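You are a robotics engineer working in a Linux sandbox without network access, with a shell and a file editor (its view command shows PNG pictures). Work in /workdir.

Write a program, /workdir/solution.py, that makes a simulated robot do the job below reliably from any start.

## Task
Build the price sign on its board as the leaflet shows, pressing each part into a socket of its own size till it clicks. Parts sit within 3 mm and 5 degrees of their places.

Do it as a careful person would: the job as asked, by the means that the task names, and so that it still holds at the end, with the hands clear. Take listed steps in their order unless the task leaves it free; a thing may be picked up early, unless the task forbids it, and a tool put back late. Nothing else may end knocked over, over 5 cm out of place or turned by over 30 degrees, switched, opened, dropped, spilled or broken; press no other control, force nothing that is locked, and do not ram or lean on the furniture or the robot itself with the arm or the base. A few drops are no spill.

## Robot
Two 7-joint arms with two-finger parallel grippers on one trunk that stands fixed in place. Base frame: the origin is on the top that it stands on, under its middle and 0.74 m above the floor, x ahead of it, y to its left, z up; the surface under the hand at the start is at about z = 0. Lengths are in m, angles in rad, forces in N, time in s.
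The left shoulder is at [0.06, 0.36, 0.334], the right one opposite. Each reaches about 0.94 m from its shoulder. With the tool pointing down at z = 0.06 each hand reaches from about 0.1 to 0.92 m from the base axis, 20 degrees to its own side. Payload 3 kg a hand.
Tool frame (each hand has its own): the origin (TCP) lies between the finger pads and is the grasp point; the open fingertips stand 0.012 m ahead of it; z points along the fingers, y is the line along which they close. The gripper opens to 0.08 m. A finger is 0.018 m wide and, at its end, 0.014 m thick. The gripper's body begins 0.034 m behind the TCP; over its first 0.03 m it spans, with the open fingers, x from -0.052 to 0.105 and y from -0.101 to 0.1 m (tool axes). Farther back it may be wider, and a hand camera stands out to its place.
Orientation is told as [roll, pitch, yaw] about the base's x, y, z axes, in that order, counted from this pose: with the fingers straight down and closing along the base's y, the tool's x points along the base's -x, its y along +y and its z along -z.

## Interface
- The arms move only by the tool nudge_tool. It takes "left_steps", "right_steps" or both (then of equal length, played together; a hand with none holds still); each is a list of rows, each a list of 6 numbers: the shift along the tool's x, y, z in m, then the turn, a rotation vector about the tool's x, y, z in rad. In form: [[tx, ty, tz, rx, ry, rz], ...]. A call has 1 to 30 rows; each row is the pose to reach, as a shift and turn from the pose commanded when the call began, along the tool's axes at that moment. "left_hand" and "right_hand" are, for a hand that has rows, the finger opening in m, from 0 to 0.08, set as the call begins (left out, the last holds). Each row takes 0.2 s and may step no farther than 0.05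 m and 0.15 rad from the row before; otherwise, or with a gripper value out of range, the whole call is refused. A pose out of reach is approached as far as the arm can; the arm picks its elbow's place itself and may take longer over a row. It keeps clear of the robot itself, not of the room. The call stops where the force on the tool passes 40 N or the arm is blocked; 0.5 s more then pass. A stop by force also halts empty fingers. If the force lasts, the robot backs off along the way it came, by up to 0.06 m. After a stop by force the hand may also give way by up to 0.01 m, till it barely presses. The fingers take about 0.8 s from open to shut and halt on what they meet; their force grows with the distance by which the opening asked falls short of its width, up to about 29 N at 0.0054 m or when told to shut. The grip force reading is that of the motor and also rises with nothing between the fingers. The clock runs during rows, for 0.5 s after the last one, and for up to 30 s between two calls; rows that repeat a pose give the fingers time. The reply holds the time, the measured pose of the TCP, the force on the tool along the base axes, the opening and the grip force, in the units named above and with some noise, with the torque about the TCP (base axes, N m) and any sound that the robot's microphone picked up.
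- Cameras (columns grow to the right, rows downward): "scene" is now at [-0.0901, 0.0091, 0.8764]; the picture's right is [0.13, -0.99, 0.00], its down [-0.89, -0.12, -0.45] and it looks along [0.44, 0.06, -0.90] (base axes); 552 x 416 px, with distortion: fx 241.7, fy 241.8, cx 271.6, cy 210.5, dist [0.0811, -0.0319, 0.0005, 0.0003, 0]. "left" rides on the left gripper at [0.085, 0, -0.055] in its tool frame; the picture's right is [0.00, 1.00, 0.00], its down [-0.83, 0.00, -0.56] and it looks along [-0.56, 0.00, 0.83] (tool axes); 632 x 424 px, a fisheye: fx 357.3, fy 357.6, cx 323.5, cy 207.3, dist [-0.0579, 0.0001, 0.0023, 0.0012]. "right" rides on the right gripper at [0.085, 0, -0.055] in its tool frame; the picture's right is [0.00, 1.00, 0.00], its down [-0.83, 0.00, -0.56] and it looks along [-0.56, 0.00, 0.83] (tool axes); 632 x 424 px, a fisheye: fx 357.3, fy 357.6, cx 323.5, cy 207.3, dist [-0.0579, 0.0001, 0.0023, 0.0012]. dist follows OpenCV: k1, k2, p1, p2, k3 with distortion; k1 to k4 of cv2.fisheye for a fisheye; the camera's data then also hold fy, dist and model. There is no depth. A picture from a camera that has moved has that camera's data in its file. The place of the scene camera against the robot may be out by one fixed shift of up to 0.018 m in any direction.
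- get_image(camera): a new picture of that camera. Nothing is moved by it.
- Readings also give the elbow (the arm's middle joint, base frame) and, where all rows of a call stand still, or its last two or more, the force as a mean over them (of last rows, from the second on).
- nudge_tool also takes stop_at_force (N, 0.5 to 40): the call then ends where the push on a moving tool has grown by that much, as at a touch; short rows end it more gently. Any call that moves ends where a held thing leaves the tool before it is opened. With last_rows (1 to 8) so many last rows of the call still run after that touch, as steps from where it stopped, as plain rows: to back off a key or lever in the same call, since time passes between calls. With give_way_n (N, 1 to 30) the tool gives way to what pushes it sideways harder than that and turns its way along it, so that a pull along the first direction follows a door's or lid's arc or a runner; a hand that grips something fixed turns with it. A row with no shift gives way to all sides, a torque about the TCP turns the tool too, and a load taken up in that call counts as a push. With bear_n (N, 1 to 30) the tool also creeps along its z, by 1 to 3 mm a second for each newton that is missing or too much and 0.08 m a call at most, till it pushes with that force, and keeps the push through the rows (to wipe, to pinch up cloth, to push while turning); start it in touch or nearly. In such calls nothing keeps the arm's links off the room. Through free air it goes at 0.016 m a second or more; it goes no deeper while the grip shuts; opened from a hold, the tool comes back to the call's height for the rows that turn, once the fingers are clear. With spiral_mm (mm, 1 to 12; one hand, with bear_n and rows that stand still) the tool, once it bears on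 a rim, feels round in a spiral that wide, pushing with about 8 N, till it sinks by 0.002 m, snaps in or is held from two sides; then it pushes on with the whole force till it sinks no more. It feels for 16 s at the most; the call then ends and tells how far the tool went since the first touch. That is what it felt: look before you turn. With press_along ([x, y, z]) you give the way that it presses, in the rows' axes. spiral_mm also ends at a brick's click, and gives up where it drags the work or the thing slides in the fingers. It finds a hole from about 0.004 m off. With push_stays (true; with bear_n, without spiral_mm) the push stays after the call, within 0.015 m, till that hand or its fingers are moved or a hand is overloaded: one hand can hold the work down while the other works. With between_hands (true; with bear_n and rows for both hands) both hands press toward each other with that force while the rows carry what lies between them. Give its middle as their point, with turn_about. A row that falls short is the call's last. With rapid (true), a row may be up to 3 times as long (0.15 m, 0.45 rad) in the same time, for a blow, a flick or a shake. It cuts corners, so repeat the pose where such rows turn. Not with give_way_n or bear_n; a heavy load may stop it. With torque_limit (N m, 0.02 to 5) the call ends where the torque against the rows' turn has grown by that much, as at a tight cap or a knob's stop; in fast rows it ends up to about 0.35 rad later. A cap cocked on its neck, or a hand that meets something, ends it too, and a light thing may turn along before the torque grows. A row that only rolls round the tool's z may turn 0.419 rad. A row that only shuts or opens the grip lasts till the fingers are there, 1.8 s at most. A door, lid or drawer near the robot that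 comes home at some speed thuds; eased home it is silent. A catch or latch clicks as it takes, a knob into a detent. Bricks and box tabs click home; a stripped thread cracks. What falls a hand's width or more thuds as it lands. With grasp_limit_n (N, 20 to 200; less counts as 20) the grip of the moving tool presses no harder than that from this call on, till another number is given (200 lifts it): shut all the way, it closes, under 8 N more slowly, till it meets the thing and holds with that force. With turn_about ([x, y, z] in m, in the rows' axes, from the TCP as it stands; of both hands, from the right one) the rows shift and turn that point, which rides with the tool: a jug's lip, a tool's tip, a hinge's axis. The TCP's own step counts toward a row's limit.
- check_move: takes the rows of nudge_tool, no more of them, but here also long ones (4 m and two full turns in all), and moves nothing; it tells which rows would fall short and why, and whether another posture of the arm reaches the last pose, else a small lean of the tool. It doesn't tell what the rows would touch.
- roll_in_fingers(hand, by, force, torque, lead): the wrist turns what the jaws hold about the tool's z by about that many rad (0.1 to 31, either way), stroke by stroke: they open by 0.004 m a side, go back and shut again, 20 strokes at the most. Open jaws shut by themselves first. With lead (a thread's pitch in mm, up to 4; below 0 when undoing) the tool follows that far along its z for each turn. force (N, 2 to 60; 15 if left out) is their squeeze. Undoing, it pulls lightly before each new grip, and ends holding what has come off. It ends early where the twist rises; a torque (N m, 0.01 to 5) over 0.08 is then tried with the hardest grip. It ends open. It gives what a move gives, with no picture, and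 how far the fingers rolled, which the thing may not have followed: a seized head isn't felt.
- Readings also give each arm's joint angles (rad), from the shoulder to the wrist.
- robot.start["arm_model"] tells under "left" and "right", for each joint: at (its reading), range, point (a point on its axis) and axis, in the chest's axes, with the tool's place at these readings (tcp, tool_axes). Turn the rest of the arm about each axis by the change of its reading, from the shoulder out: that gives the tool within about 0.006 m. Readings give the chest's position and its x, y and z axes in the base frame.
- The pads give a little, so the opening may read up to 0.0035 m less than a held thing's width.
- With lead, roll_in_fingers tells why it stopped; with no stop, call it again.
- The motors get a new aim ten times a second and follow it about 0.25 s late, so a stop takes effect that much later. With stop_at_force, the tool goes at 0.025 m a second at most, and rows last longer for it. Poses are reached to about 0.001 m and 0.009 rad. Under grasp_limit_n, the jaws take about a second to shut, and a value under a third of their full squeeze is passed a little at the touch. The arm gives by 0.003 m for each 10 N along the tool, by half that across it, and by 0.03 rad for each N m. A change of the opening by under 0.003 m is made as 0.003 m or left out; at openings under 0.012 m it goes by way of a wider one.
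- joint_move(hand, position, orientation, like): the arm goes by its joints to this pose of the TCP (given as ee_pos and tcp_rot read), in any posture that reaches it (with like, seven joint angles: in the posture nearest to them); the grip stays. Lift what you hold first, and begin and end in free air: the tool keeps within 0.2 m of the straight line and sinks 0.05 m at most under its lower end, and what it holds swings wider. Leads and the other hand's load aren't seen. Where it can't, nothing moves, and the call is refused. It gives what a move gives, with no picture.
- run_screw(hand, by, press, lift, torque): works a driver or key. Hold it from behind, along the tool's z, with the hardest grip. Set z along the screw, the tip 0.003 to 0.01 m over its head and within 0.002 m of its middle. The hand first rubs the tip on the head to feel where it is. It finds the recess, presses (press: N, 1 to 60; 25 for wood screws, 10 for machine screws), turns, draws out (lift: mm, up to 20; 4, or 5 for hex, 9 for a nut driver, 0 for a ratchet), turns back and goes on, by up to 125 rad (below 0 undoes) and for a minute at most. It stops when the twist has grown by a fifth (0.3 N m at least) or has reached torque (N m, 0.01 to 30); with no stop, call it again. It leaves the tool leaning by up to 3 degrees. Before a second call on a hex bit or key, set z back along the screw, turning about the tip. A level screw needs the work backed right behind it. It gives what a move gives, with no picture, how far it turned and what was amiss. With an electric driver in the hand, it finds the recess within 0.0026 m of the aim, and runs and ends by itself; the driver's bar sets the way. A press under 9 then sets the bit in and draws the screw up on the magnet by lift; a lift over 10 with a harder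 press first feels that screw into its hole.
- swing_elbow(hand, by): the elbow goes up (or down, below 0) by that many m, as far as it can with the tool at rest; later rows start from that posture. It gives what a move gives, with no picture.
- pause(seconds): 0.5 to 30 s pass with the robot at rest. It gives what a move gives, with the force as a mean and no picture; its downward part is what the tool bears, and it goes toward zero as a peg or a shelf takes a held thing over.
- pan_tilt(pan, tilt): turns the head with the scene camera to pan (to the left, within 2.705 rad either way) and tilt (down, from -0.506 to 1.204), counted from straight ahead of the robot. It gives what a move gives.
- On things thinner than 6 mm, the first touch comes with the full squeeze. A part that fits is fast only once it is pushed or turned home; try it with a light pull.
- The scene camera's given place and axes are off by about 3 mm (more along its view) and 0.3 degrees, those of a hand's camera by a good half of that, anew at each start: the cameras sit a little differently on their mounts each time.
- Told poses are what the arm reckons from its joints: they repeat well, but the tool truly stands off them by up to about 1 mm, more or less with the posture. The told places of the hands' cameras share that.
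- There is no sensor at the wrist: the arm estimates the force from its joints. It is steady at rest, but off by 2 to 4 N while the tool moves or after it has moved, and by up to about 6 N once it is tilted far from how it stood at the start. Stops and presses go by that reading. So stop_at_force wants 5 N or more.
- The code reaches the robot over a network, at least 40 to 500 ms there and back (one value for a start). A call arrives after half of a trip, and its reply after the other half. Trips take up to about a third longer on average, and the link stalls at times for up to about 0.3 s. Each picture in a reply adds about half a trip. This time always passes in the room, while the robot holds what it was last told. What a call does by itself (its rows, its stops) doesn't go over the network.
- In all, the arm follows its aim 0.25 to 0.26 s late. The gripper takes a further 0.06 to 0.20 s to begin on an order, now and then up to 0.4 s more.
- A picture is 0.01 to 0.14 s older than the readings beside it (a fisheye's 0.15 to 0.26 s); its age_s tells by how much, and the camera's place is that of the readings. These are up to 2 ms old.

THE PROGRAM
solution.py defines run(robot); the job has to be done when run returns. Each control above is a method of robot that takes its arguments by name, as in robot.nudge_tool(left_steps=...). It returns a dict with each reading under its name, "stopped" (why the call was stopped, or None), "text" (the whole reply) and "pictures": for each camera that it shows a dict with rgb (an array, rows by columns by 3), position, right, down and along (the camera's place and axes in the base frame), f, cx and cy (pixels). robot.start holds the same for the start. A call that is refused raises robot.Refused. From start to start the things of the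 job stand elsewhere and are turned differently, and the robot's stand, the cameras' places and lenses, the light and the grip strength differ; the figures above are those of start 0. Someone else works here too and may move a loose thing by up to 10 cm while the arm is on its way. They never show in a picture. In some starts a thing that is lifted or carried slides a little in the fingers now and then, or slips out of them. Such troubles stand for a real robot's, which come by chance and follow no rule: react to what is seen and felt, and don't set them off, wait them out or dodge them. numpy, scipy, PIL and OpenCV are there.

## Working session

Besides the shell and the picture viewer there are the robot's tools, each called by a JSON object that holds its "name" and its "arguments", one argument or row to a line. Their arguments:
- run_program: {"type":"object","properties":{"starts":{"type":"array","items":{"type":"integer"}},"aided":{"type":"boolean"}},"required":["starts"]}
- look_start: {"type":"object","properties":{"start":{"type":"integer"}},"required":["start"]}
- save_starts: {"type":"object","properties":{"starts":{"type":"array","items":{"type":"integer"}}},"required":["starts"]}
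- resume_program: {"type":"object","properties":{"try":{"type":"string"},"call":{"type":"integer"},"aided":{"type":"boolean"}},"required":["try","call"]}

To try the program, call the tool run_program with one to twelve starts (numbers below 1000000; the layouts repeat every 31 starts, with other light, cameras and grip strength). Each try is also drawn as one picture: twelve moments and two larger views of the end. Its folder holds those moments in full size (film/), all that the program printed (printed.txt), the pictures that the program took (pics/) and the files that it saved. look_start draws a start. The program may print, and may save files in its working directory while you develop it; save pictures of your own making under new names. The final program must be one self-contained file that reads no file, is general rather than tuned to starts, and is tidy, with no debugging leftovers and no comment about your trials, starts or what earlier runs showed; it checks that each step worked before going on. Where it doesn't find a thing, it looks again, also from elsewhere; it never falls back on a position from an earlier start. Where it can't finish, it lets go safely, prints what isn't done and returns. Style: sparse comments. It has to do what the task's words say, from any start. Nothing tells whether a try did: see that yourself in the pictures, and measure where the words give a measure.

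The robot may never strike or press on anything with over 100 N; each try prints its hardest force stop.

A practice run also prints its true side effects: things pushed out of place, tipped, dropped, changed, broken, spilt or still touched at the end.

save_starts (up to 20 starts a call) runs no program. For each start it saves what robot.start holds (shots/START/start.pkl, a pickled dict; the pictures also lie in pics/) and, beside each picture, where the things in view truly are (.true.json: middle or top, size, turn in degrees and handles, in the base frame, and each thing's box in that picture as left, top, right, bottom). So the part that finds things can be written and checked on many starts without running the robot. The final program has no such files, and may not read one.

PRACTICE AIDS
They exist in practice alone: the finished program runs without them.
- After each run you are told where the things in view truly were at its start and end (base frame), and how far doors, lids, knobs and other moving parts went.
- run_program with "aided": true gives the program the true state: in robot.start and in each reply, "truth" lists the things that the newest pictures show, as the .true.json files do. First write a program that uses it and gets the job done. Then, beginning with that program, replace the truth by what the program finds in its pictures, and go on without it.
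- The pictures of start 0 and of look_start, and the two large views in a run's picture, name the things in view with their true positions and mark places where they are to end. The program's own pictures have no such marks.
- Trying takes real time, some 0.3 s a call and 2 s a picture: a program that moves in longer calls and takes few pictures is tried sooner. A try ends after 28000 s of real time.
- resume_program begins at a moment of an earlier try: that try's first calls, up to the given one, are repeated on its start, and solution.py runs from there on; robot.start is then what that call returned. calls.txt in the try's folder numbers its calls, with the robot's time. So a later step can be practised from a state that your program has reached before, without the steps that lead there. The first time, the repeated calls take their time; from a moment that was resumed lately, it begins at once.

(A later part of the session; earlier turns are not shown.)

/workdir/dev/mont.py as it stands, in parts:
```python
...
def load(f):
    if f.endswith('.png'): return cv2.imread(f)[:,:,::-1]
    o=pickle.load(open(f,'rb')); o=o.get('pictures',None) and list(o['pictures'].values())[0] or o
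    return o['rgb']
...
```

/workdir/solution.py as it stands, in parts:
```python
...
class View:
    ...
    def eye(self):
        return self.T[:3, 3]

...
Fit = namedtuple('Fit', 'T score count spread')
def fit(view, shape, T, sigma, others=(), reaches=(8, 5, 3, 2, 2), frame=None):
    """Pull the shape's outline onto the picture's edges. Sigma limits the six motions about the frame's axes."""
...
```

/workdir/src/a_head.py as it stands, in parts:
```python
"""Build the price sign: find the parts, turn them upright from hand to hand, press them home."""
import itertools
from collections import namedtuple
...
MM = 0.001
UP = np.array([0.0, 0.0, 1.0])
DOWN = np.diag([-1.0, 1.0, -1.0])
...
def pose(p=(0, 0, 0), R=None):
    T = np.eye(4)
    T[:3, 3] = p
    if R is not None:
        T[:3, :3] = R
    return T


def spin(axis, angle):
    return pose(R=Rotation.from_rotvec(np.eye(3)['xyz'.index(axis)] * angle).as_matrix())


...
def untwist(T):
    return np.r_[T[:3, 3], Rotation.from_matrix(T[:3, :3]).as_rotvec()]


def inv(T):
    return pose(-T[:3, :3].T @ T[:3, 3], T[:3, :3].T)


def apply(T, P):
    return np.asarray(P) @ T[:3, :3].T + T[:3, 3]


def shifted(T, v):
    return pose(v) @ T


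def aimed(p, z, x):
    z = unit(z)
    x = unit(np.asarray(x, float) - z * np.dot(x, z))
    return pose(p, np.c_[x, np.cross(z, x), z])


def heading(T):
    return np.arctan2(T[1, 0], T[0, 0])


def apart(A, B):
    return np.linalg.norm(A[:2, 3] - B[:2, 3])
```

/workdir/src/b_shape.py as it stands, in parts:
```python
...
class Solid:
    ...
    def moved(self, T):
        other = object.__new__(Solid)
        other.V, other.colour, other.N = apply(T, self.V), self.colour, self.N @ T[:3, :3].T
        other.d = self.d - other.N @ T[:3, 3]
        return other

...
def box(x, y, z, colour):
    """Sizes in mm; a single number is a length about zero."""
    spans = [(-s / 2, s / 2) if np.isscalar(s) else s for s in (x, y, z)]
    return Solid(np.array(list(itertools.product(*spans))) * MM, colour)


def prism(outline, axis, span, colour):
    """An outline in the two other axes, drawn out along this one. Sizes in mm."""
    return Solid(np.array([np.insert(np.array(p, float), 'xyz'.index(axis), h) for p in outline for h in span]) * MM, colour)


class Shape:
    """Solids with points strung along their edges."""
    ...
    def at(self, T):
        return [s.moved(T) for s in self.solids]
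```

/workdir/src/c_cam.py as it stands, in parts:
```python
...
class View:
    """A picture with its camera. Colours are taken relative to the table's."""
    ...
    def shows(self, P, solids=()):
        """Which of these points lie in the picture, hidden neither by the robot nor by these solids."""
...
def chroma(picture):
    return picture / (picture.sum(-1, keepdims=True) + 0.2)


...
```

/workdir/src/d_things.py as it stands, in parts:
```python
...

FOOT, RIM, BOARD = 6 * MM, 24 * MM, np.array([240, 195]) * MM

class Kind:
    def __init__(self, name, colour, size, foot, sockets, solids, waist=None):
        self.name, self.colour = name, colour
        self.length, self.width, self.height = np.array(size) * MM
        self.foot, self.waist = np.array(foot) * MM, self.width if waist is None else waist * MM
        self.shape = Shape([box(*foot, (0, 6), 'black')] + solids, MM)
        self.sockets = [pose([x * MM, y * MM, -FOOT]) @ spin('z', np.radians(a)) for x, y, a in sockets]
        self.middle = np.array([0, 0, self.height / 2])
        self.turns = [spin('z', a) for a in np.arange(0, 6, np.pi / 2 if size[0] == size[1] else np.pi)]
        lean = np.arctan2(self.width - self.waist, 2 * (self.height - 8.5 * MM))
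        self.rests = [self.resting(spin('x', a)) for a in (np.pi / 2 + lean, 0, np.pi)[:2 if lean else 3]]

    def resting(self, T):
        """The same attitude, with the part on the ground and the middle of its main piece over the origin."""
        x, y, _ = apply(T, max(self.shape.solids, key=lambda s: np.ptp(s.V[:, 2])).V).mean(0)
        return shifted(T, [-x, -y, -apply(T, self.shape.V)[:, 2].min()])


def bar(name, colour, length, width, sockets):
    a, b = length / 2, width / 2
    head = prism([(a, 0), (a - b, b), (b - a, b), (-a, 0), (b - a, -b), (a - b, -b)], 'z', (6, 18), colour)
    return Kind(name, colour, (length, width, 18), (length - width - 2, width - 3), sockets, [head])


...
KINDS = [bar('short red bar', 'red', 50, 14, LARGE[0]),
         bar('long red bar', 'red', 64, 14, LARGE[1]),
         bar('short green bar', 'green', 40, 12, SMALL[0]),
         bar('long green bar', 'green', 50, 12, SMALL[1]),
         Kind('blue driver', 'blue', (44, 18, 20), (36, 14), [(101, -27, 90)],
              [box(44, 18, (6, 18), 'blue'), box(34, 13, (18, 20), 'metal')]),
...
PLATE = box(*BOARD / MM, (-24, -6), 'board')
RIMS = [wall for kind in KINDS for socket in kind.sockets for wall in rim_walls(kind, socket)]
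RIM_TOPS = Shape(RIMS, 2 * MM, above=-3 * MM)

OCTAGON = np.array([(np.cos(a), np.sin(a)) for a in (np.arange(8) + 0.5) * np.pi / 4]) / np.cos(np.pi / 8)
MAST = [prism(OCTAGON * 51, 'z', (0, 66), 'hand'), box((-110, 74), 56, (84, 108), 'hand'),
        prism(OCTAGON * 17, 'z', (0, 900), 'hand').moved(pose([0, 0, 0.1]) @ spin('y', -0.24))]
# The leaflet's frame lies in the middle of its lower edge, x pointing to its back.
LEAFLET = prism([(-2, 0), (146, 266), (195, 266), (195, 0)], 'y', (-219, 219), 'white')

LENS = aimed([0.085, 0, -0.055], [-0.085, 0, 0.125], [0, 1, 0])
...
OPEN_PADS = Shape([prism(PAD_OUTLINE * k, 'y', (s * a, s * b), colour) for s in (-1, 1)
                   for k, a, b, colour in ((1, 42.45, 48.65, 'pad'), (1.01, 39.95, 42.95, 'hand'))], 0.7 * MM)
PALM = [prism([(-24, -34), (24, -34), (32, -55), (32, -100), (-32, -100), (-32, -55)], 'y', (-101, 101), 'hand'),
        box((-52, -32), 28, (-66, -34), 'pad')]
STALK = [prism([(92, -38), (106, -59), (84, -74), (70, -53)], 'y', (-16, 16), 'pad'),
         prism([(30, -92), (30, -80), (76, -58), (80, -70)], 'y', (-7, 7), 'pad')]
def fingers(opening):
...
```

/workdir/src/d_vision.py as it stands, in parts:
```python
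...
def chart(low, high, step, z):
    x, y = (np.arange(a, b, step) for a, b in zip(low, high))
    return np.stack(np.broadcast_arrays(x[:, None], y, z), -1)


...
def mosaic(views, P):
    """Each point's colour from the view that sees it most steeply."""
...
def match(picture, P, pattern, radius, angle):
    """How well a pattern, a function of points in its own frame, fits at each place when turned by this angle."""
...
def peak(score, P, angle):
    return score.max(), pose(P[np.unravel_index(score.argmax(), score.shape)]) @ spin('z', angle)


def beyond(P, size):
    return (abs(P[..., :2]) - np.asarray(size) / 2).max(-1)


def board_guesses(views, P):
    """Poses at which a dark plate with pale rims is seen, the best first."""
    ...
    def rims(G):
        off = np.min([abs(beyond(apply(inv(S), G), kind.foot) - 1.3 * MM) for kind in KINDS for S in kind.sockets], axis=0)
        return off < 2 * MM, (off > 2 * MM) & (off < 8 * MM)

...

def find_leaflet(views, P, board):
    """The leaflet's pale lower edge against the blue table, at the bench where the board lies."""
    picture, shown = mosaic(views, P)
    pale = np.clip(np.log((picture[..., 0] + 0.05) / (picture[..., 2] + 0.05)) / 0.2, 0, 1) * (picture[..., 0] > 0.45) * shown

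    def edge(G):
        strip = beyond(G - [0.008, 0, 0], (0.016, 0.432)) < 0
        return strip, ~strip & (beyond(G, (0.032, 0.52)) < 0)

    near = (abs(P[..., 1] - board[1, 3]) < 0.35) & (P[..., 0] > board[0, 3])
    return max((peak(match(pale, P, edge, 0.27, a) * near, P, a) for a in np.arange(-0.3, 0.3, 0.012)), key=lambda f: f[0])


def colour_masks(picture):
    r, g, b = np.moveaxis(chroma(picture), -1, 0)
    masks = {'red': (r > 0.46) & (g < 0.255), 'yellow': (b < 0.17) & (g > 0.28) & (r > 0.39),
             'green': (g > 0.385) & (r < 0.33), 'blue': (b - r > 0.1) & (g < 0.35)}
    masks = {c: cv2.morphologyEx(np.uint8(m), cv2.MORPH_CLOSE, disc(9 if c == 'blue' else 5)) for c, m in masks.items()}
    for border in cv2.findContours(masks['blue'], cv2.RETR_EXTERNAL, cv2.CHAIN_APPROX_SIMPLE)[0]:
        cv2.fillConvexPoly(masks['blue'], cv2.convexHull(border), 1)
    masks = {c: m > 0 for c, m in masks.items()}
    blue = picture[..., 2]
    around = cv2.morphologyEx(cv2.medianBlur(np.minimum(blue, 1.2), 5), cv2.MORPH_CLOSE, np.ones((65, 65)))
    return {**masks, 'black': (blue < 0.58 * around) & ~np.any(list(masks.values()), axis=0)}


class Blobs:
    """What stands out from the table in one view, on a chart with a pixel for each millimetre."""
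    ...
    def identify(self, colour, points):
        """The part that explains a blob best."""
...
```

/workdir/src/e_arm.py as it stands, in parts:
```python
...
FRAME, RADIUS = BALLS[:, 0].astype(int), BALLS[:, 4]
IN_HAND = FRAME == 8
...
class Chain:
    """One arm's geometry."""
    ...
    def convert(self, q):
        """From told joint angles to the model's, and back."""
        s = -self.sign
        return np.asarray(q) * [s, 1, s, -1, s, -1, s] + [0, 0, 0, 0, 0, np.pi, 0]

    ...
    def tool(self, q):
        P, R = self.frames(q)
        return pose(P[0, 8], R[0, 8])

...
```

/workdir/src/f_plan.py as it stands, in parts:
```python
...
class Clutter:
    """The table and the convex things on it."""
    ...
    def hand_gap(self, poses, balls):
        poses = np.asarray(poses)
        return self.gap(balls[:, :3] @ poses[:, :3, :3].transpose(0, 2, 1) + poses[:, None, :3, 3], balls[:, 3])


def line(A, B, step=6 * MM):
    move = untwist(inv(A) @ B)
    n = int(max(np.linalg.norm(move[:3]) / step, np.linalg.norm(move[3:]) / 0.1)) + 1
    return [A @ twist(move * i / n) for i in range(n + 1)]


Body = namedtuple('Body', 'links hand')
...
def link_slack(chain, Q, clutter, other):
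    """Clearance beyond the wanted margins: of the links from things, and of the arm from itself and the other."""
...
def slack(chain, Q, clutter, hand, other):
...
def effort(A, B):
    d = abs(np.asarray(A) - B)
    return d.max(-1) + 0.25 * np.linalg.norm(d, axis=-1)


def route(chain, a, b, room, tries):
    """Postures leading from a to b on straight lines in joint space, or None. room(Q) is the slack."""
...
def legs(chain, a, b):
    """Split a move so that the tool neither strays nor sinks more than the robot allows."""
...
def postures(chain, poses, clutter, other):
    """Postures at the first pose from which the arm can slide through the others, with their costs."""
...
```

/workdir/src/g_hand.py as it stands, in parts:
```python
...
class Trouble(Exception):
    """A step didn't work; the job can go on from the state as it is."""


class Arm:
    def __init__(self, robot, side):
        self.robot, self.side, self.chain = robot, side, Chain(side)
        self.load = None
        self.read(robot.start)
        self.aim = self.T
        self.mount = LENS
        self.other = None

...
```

```bash
cd /workdir; python3 - <<'EOF'
s=open('src/d_vision.py').read()
a=s.index('def find_leaflet'); b=s.index('def colour_masks')
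s=s[:a]+'''def paper(views, P):
    """How much each point looks like paper rather than the blue table, and where any view shows it."""
    picture, shown = mosaic(views, P)
    pale = np.clip(np.log((picture[..., 0] + 0.05) / (picture[..., 2] + 0.05)) / 0.2, 0, 1)
    return pale * (picture[..., 0] > 0.45) * (chroma(picture).max(2) < 0.42) * shown, shown


def find_leaflet(views, P, board):
    """The middle of the lower edge of the leaflet that stands behind the board, after its score."""
    def edge(G):
        strip = beyond(G - [0.008, 0, 0], (0.016, 0.432)) < 0
        return strip, ~strip & (beyond(G, (0.032, 0.52)) < 0)

    pale, near = paper(views, P)[0], (abs(P[..., 1] - board[1, 3]) < 0.35) & (P[..., 0] > board[0, 3])
    return max((peak(match(pale, P, edge, 0.27, a) * near, P, a) for a in np.arange(-0.3, 0.3, 0.012)), key=lambda f: f[0])


def find_stands(views, leaflet):
    """Solids for the leaflet and for whatever else stands in line with it."""
    G = chart([0.002, -0.9], [0.021, 0.9], 2 * MM, 0.0)
    pale, shown = paper(views, apply(leaflet, G))
    y = G[0, :, 1]
    taken = (pale.mean(0) > 0.5) | ~shown.all(0) | (abs(y) > 0.64) | (abs(y) < 0.21)
    taken = ndimage.binary_closing(ndimage.binary_opening(taken, np.ones(12)), np.ones(25))
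    return [prism(STAND, 'y', (y[run][0] / MM - 4, y[run][-1] / MM + 4), 'white').moved(leaflet)
            for run, in ndimage.find_objects(ndimage.label(taken)[0])]


'''+s[b:]
open('src/d_vision.py','w').write(s)
s=open('src/d_things.py').read()
s=s.replace("""LEAFLET = prism([(-2, 0), (146, 266), (195, 266), (195, 0)], 'y', (-219, 219), 'white')
""","""STAND = [(-2, 0), (146, 266), (195, 266), (195, 0)]
SURROUNDS = [box((280, 900), 4000, (0, 2000), 'white'), box(1600, (720, 2000), (0, 100), 'white'),
             box(1600, (-2000, -720), (0, 100), 'white')]
UNSEEN = [box((330, 900), 4000, (0, 280), 'white'), box((-50, 900), 4000, (0, 120), 'white'),
          box((760, 900), 4000, (0, 2000), 'white')]
""")
s=s.replace("""        self.rests = [self.resting(spin('x', a)) for a in (np.pi / 2 + lean, 0, np.pi)[:2 if lean else 3]]
""","""        self.rests = [self.resting(spin('x', a)) for a in (np.pi / 2 + lean, 0, np.pi)[:2 if lean else 3]]
        self.blunt = len(self.shape.V) == 8 * len(self.shape.solids)
""")
s=s.replace("""

def bar(name""","""
    def attitude(self, T):
        return int(np.argmax([rest[2, :3] @ T[2, :3] for rest in self.rests]))

    def like(self, T, other):
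        \"\"\"Of the poses that look the same as T, the one nearest to the other.\"\"\"
        return min((T @ turn for turn in self.turns), key=lambda S: turned(S, other))

    def bulk(self, T, margin=0.0):
        return box(self.length / MM + 2 * margin, self.width / MM + 2 * margin, (-margin, self.height / MM + margin), 'white').moved(T)


def bar(name""")
s=s.replace("FOOT, RIM, BOARD =","LYING, UPRIGHT, UPTURNED = range(3)\nFOOT, RIM, BOARD =")
s=s.replace("""RIM_TOPS = Shape(RIMS, 2 * MM, above=-3 * MM)
""","")
open('src/d_things.py','w').write(s)
s=open('src/a_head.py').read()
s=s.replace('''def heading(T):
    return np.arctan2(T[1, 0], T[0, 0])
''','''def turned(A, B):
    return np.arccos(np.clip(((A[:3, :3] * B[:3, :3]).sum() - 1) / 2, -1, 1))
''')
s=s.replace('''def apart(A, B):
    return np.linalg.norm(A[:2, 3] - B[:2, 3])''','''def apart(A, B):
    return np.linalg.norm(A[:3, 3] - B[:3, 3])''')
open('src/a_head.py','w').write(s)
open('dev/common.py','a').write('''def heading(T): return np.arctan2(T[1,0],T[0,0])
''')
EOF
cat > src/d_world.py <<'EOF'


# ---------------------------------------------------------------- what is known of the table

def middle(part):
    return apply(part.T, part.kind.middle)


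def distance(a, b):
    return np.linalg.norm((a - b)[:2])


class Bench:
    def __init__(self):
        self.board, self.leaflet, self.stands = None, None, []
        self.loose, self.strays, self.seated = [], [], []
        self.rims = Shape(RIMS, 2 * MM, above=-3 * MM)
        self.shape = self.rims

    def seat(self, kind, socket):
        self.seated.append((kind, socket))
        self.shape = self.rims.joined([(k.shape, S) for k, S in self.seated])

    def free_sockets(self, kind):
        return [S for S in kind.sockets if not any(S is other for _, other in self.seated)]

    def on_board(self, p, margin=0.0):
        return beyond(apply(inv(self.board), p), BOARD) < margin

    def furniture(self):
        if self.leaflet is None:
            return MAST + UNSEEN
        return MAST + self.stands + [s.moved(pose(self.leaflet[:3, 3])) for s in SURROUNDS]

    def things(self, without=None):
        out = self.furniture() + self.strays + [s for p in self.loose if p is not without for s in p.kind.shape.at(p.T)]
        if self.leaflet is not None:
            out += [PLATE.moved(self.board)] + [s for k, S in self.seated for s in k.shape.at(self.board @ S)[1:]]
            out += [box(*k.foot / MM + 5, (0, 6), 'white').moved(self.board @ S) for k in KINDS for S in k.sockets]
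        return out

    def clutter(self, without=None):
        return Clutter(self.things(without))

    def airspace(self):
        """The clutter for long moves, which pass over all low things, known or not."""
        out = [s for s in self.things() if s.V[:, 2].max() > 0.04] + [box(4000, 4000, (0, 28), 'white')]
        return Clutter(out + ([] if self.leaflet is None else [box(*BOARD / MM, (-24, 14), 'white').moved(self.board)]))

    def fit_board(self, view, T, others=(), slack=4 * MM, reaches=(10, 6, 4, 2, 2)):
        return fit(view, self.shape, T, [slack, slack, slack / 2, slack * 2, slack * 2, slack * 8], view.solids + list(others), reaches)

    def find_board(self, views, P):
        """Search these views for the board; tells whether it was found."""
        best = Fit(None, 0.6, 0, None)
        for guess in board_guesses(views, P)[:3]:
            for view in sorted(views, key=lambda v: distance(v.eye, guess[:3, 3]))[:3]:
                for T in (guess, guess @ spin('z', np.pi)):
                    f = self.fit_board(view, T, reaches=(6, 4, 3, 2, 2))
                    best = f if f.score > best.score and f.count > 250 else best
        if best.T is not None:
            self.board = aimed([*best.T[:2, 3], RIM], UP, best.T[:3, 0])
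        return best.T is not None

    def note(self, view, centre, radius):
        """Bring the list of loose parts up to date about this point. Returns those seen."""
        hidden = MAST + self.stands + [box(*BOARD / MM + 2, (-24, 0), 'white').moved(self.board)]
        blobs = Blobs(view, centre, radius, hidden)
        close = np.linalg.norm(view.eye - centre) < 0.33
        found = [(colour, points, blobs.identify(colour, points)) for colour, points, _ in blobs]
        seen = [p for _, _, p in found if p is not None and p.score > 0.35 and self.is_ours(middle(p))]

        def in_sight(P):
            return distance(P.mean(0), centre) < radius - 0.01 and view.shows(P, hidden).all()

        def gone(old):
            there = any(c == old.kind.colour and distance(P.mean(0), middle(old)) < 0.02 for c, P, _ in found)
            return not there and in_sight(apply(old.T, old.kind.shape.V))

        self.loose = [old for old in self.loose if not gone(old)]
        for new in seen:
            self.add(new, 0.25 * close)
        if view.eye[2] > 0.2:
            odd = [P for colour, P, p in found if len(P) > (400 if colour == 'black' else 100)]
            self.strays = [s for s in self.strays if not in_sight(s.V * [1, 1, 0])] + [heap(P) for P in odd]
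        self.strays = [s for s in self.strays if all(distance(s.V.mean(0), middle(p)) > p.kind.length / 2 + 0.015 for p in self.loose)]
        return seen

    def is_ours(self, p):
        return abs(p[1] - self.leaflet[1, 3]) < 0.62 and p[0] < self.leaflet[0, 3] + 0.25

    def add(self, new, bonus=1.0):
        same = [old for old in self.loose if distance(middle(old), middle(new)) < (0.02 if old.kind.colour == new.kind.colour else 0.01)]
        if all(new.score + bonus >= old.score for old in same):
            self.forget(*same)
            self.loose.append(new)

    def forget(self, *parts):
        self.loose = [old for old in self.loose if not any(old is p for p in parts)]

    def stock(self, kind):
        """The likeliest loose parts of a kind, as many as are still wanted."""
        return sorted((p for p in self.loose if p.kind is kind), key=lambda p: -p.score)[:len(self.free_sockets(kind))]


def heap(points):
    """A low box about points that show something unknown."""
    corners = cv2.boxPoints(cv2.minAreaRect(np.float32(points[:, :2] / MM)))
    return prism(corners.round(1).astype(float), 'z', (0, 30), 'white')
EOF
python3 - <<'EOF'
s=open('/workdir/src/b_shape.py').read()
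s+='''
    def joined(self, placed):
        """This shape with the coloured edges of others, each at its pose."""
        whole = copy.copy(self)
        for shape, T in placed:
            keep = shape.colour != 'black'
            whole.solids = whole.solids + shape.at(T)
            whole.P, whole.colour = np.vstack([whole.P, apply(T, shape.P[keep][::2])]), np.r_[whole.colour, shape.colour[keep][::2]]
            for name in ('along', 'n1', 'n2'):
                setattr(whole, name, np.vstack([getattr(whole, name), getattr(shape, name)[keep][::2] @ T[:3, :3].T]))
        return whole
'''
s=s.replace("""        other = object.__new__(Solid)
        other.V, other.colour, other.N = apply(T, self.V), self.colour, self.N @ T[:3, :3].T""","""        other = copy.copy(self)
        other.V, other.N = apply(T, self.V), self.N @ T[:3, :3].T""")
open('/workdir/src/b_shape.py','w').write(s)
s=open('/workdir/src/a_head.py').read()
s=s.replace("import itertools","import copy\nimport itertools")
open('/workdir/src/a_head.py','w').write(s)
EOF
python3 - <<'EOF'
s=open('/workdir/src/g_hand.py').read()
a=s.index('class Arm:')
s=s[:a]+'''Held = namedtuple('Held', 'kind T grip')


class Arm:
    def __init__(self, robot, side):
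        self.robot, self.side, self.chain = robot, side, Chain(side)
        self.load, self.other, self.mount, self.calibrated = None, None, LENS, False
        self.read(robot.start)

    def read(self, reply):
        s = self.side
        self.T = pose(reply[s + '_ee_pos'], Rotation.from_euler('xyz', reply[s + '_tcp_rot']).as_matrix() @ DOWN)
        self.q = self.chain.convert(reply[s + '_joint angles'])
        self.opening = reply[s + '_gripper_width']

    def call(self, name, **arguments):
        reply = getattr(self.robot, name)(**arguments)
        for arm in (self, self.other):
            arm.read(reply)
        for arm in (self, self.other):
            if arm.load is not None and arm.opening < min(arm.load.grip.width / 2, arm.load.grip.width - 1.5 * MM):
                kind, arm.load = arm.load.kind, None
                raise Dropped(f'the {kind.name} slipped out', arm.T[:3, 3])
        return reply

    @property
    def held_at(self):
        return self.T @ self.load.T

    def body(self):
        return body(self.chain, self.q, self.skin())

    def stump(self):
        """The pieces of this arm that cannot get out of the way."""
        return Body(np.c_[self.chain.balls(self.q)[0], RADIUS][FRAME < 2], np.array([[0, 0, 9.0, 0]]))

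    def skin(self):
        return skin(self.opening, None if self.load is None else apply(self.load.T, self.load.kind.shape.V))

    def slide(self, *poses, speed=0.12, **how):
        """Move the tool on straight lines through these poses; tells whether it got there."""
        path = [self.T]
        for T in poses:
            path += line(path[-1], T, 0.2 * speed)[1:]
        for i in range(1, len(path), 30):
            if self.rows([untwist(inv(self.T) @ T).tolist() for T in path[i:i + 30]], **how)['stopped']:
                return False
        return apart(self.T, path[-1]) < 2.5 * MM and turned(self.T, path[-1]) < 0.04

    def rows(self, rows, **how):
        return self.call('nudge_tool', **{self.side + '_steps': rows}, **how)

    def still(self, count, **how):
        return self.rows([[0.0] * 6] * count, **how)

    def jaws(self, opening):
        if abs(opening - self.opening) > 1.5 * MM:
            self.still(3, **{self.side + '_hand': float(min(opening, 0.08))})

    def grasp(self, width):
        """Shut the fingers; tells whether they met a thing of this width."""
        self.still(5, **{self.side + '_hand': 0.0})
        for _ in range(2):
            if self.opening > width + 2 * MM:
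                self.still(3)
        return max(width - 4 * MM, width / 2) < self.opening < width + 2 * MM

    def release(self, opening):
        self.load = None
        self.jaws(opening)

    def rise(self, by):
        return self.slide(shifted(self.T, UP * by))

    def swing(self, q):
        T = self.chain.tool(q)
        try:
            reply = self.call('joint_move', hand=self.side, position=T[:3, 3].tolist(), like=self.chain.convert(q).tolist(),
                              orientation=Rotation.from_matrix(T[:3, :3] @ DOWN).as_euler('xyz').tolist())
        except self.robot.Refused:
            return False
        return not reply['stopped']

    def travel(self, Q, cost, clutter):
        """Go to the cheapest of these postures to which there is a way; returns its index, or None."""
        other, hand = self.other.body(), self.skin()
        cost = cost + effort(Q, self.q) + 99 * (link_slack(self.chain, Q, clutter, other) < -0.012)
        for attempt in range(5):
            if cost.min() > 90:
                break
            best = cost.argmin()
            path = route(self.chain, self.q, Q[best], lambda V: slack(self.chain, V, clutter, hand, other), 200 + 100 * attempt)
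            if path and all(self.swing(q) for via in path for q in legs(self.chain, self.q, via)):
                return best
            cost = cost + 1.5 * (effort(Q, Q[best]) < 0.6)
        return None

    def view(self):
        other = self.other
        solids = [s.moved(self.T) for s in fingers(self.opening) + PALM]
        solids += [s.moved(other.T) for s in fingers(other.opening) + PALM + STALK]
        balls = np.vstack([self.body().links[FRAME[~IN_HAND] < 6], other.body().links])
        view = View(self.robot.get_image(camera=self.side)['pictures'][self.side], self.T @ self.mount, solids, balls)
        if not self.calibrated and self.opening > 0.079:
            self.calibrate(view)
        return view

    def calibrate(self, view):
        """Find where the camera sits from the open finger pads in its picture."""
        guesses = [self.T @ pose(np.array([0.83, 0, 0.56]) * k * MM) for k in (-2, 0, 2)]
        best = max((fit(view, OPEN_PADS, T, [2 * MM] * 3 + [1e-3] * 3, reaches=(12, 8, 5, 3, 2, 2)) for T in guesses),
                   key=lambda f: f.score)
        if best.score > 0.75:
            self.mount, self.calibrated = inv(best.T) @ view.T, True
            view.T = self.T @ self.mount
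'''
s=s.replace('''    """A step didn't work; the job can go on from the state as it is."""
''','''    """A step didn't work. The second argument, if any, is the place to look at next."""


class Dropped(Trouble):
    pass
''')
open('/workdir/src/g_hand.py','w').write(s)
EOF
cat > /workdir/src/f_plan2.py <<'EOF'


# ---------------------------------------------------------------- grips
# G is the tool's pose in the part's frame.

Grip = namedtuple('Grip', 'G width gape cost')
Ways = namedtuple('Ways', 'Q cost tags')
HOVER = 0.055


def dip(tilt):
    """How far the lowest corner of a tilted fingertip lies below the grasp point."""
    return 0.012 * np.cos(tilt) + 0.009 * abs(np.sin(tilt))


def head_grips(kind):
    """Grips from above that leave the foot free for its socket."""
    lowest = 0.009 if kind.waist == kind.width else 0.0105
    sides = [(0, kind.waist, 0.0)] + [(np.pi / 2, kind.length, 0.3)] * (kind.blunt and kind.length > kind.width)
    return [Grip(aimed([0, 0, lowest + dip(tilt)], -UP, [1, 0, 0]) @ spin('z', yaw + half) @ spin('y', tilt),
                 width, max(width + 0.01, 0.016), cost + 4 * abs(tilt))
            for tilt in (0, 0.35, -0.35) for yaw, width, cost in sides for half in (0, np.pi)]


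def foot_grips(kind, attitude):
    """Grips on the ends of the foot that leave the head free for the other hand."""
    if attitude == UPTURNED:
        poses = [(aimed([0, 0, -0.0075], UP, [0, 1, 0]) @ spin('z', half), 0) for half in (0, np.pi)]
    else:
        poses = [(aimed([0, dip(t) + 2 * MM - kind.width / 2, 0.0045 - dip(np.pi / 2 - t)],
                        [0, -np.cos(t), np.sin(t)], [0, 0, -1]), 5 * t) for t in (0, 0.3)]
    return [Grip(G, kind.foot[0], min(kind.length + 0.008, 0.08), cost) for G, cost in poses]


def pinches(kind, attitude):
    """Grips that do to shift a part as it lies."""
    rest, out = kind.rests[attitude], []
    V = apply(rest, kind.shape.V)
    centre, size = (V.min(0) + V.max(0)) / 2, np.ptp(V, axis=0)
    for axis, tilt, half, off in itertools.product((0, 1), (0, 0.4, -0.4, 0.8, -0.8), (0, np.pi), (0, 0.25, -0.25)):
        if size[axis] < 0.07 and (off == 0 or axis == 1 and kind.length > 0.03):
            T = aimed([0, 0, 0], -UP, np.eye(3)[1 - axis]) @ spin('z', half) @ spin('y', tilt)
            T[:3, 3] = [*(centre[:2] - 0.006 * T[:2, 2] + [off * kind.length, 0]), dip(tilt) + 1.2 * MM]
            out.append(Grip(inv(rest) @ T, size[axis], size[axis] + 0.014, abs(tilt) + 3 * abs(off) + 0.6 * (axis == 0)))
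    return sorted(out, key=lambda g: g.cost)


def above(T):
    """The pose back along the tool from which it comes in."""
    return T @ pose([0, 0, -HOVER / max(-T[2, 2], 0.6)])


def gather(options):
    """Join (postures, costs, tag) triples."""
    options = [o for o in options if len(o[0])]
    if not options:
        return None
    return Ways(np.vstack([o[0] for o in options]), np.concatenate([o[1] for o in options]), [o[2] for o in options for _ in o[0]])


def approach(arm, start, end, opening, clutter):
    """Postures at the start from which the hand slides clear of all things to the end, with their costs."""
    gap = clutter.hand_gap([shifted(T, UP * 1.5 * MM) for T in line(start, end, 0.012)], skin(opening)).min()
    if gap < 0 or np.linalg.norm(end[:3, 3] - arm.chain.base) > 0.95:
        return np.zeros((0, 7)), np.zeros(0)
    return postures(arm.chain, line(start, end, 0.03), clutter, arm.other.stump())
EOF
```

```text
(no output)
```

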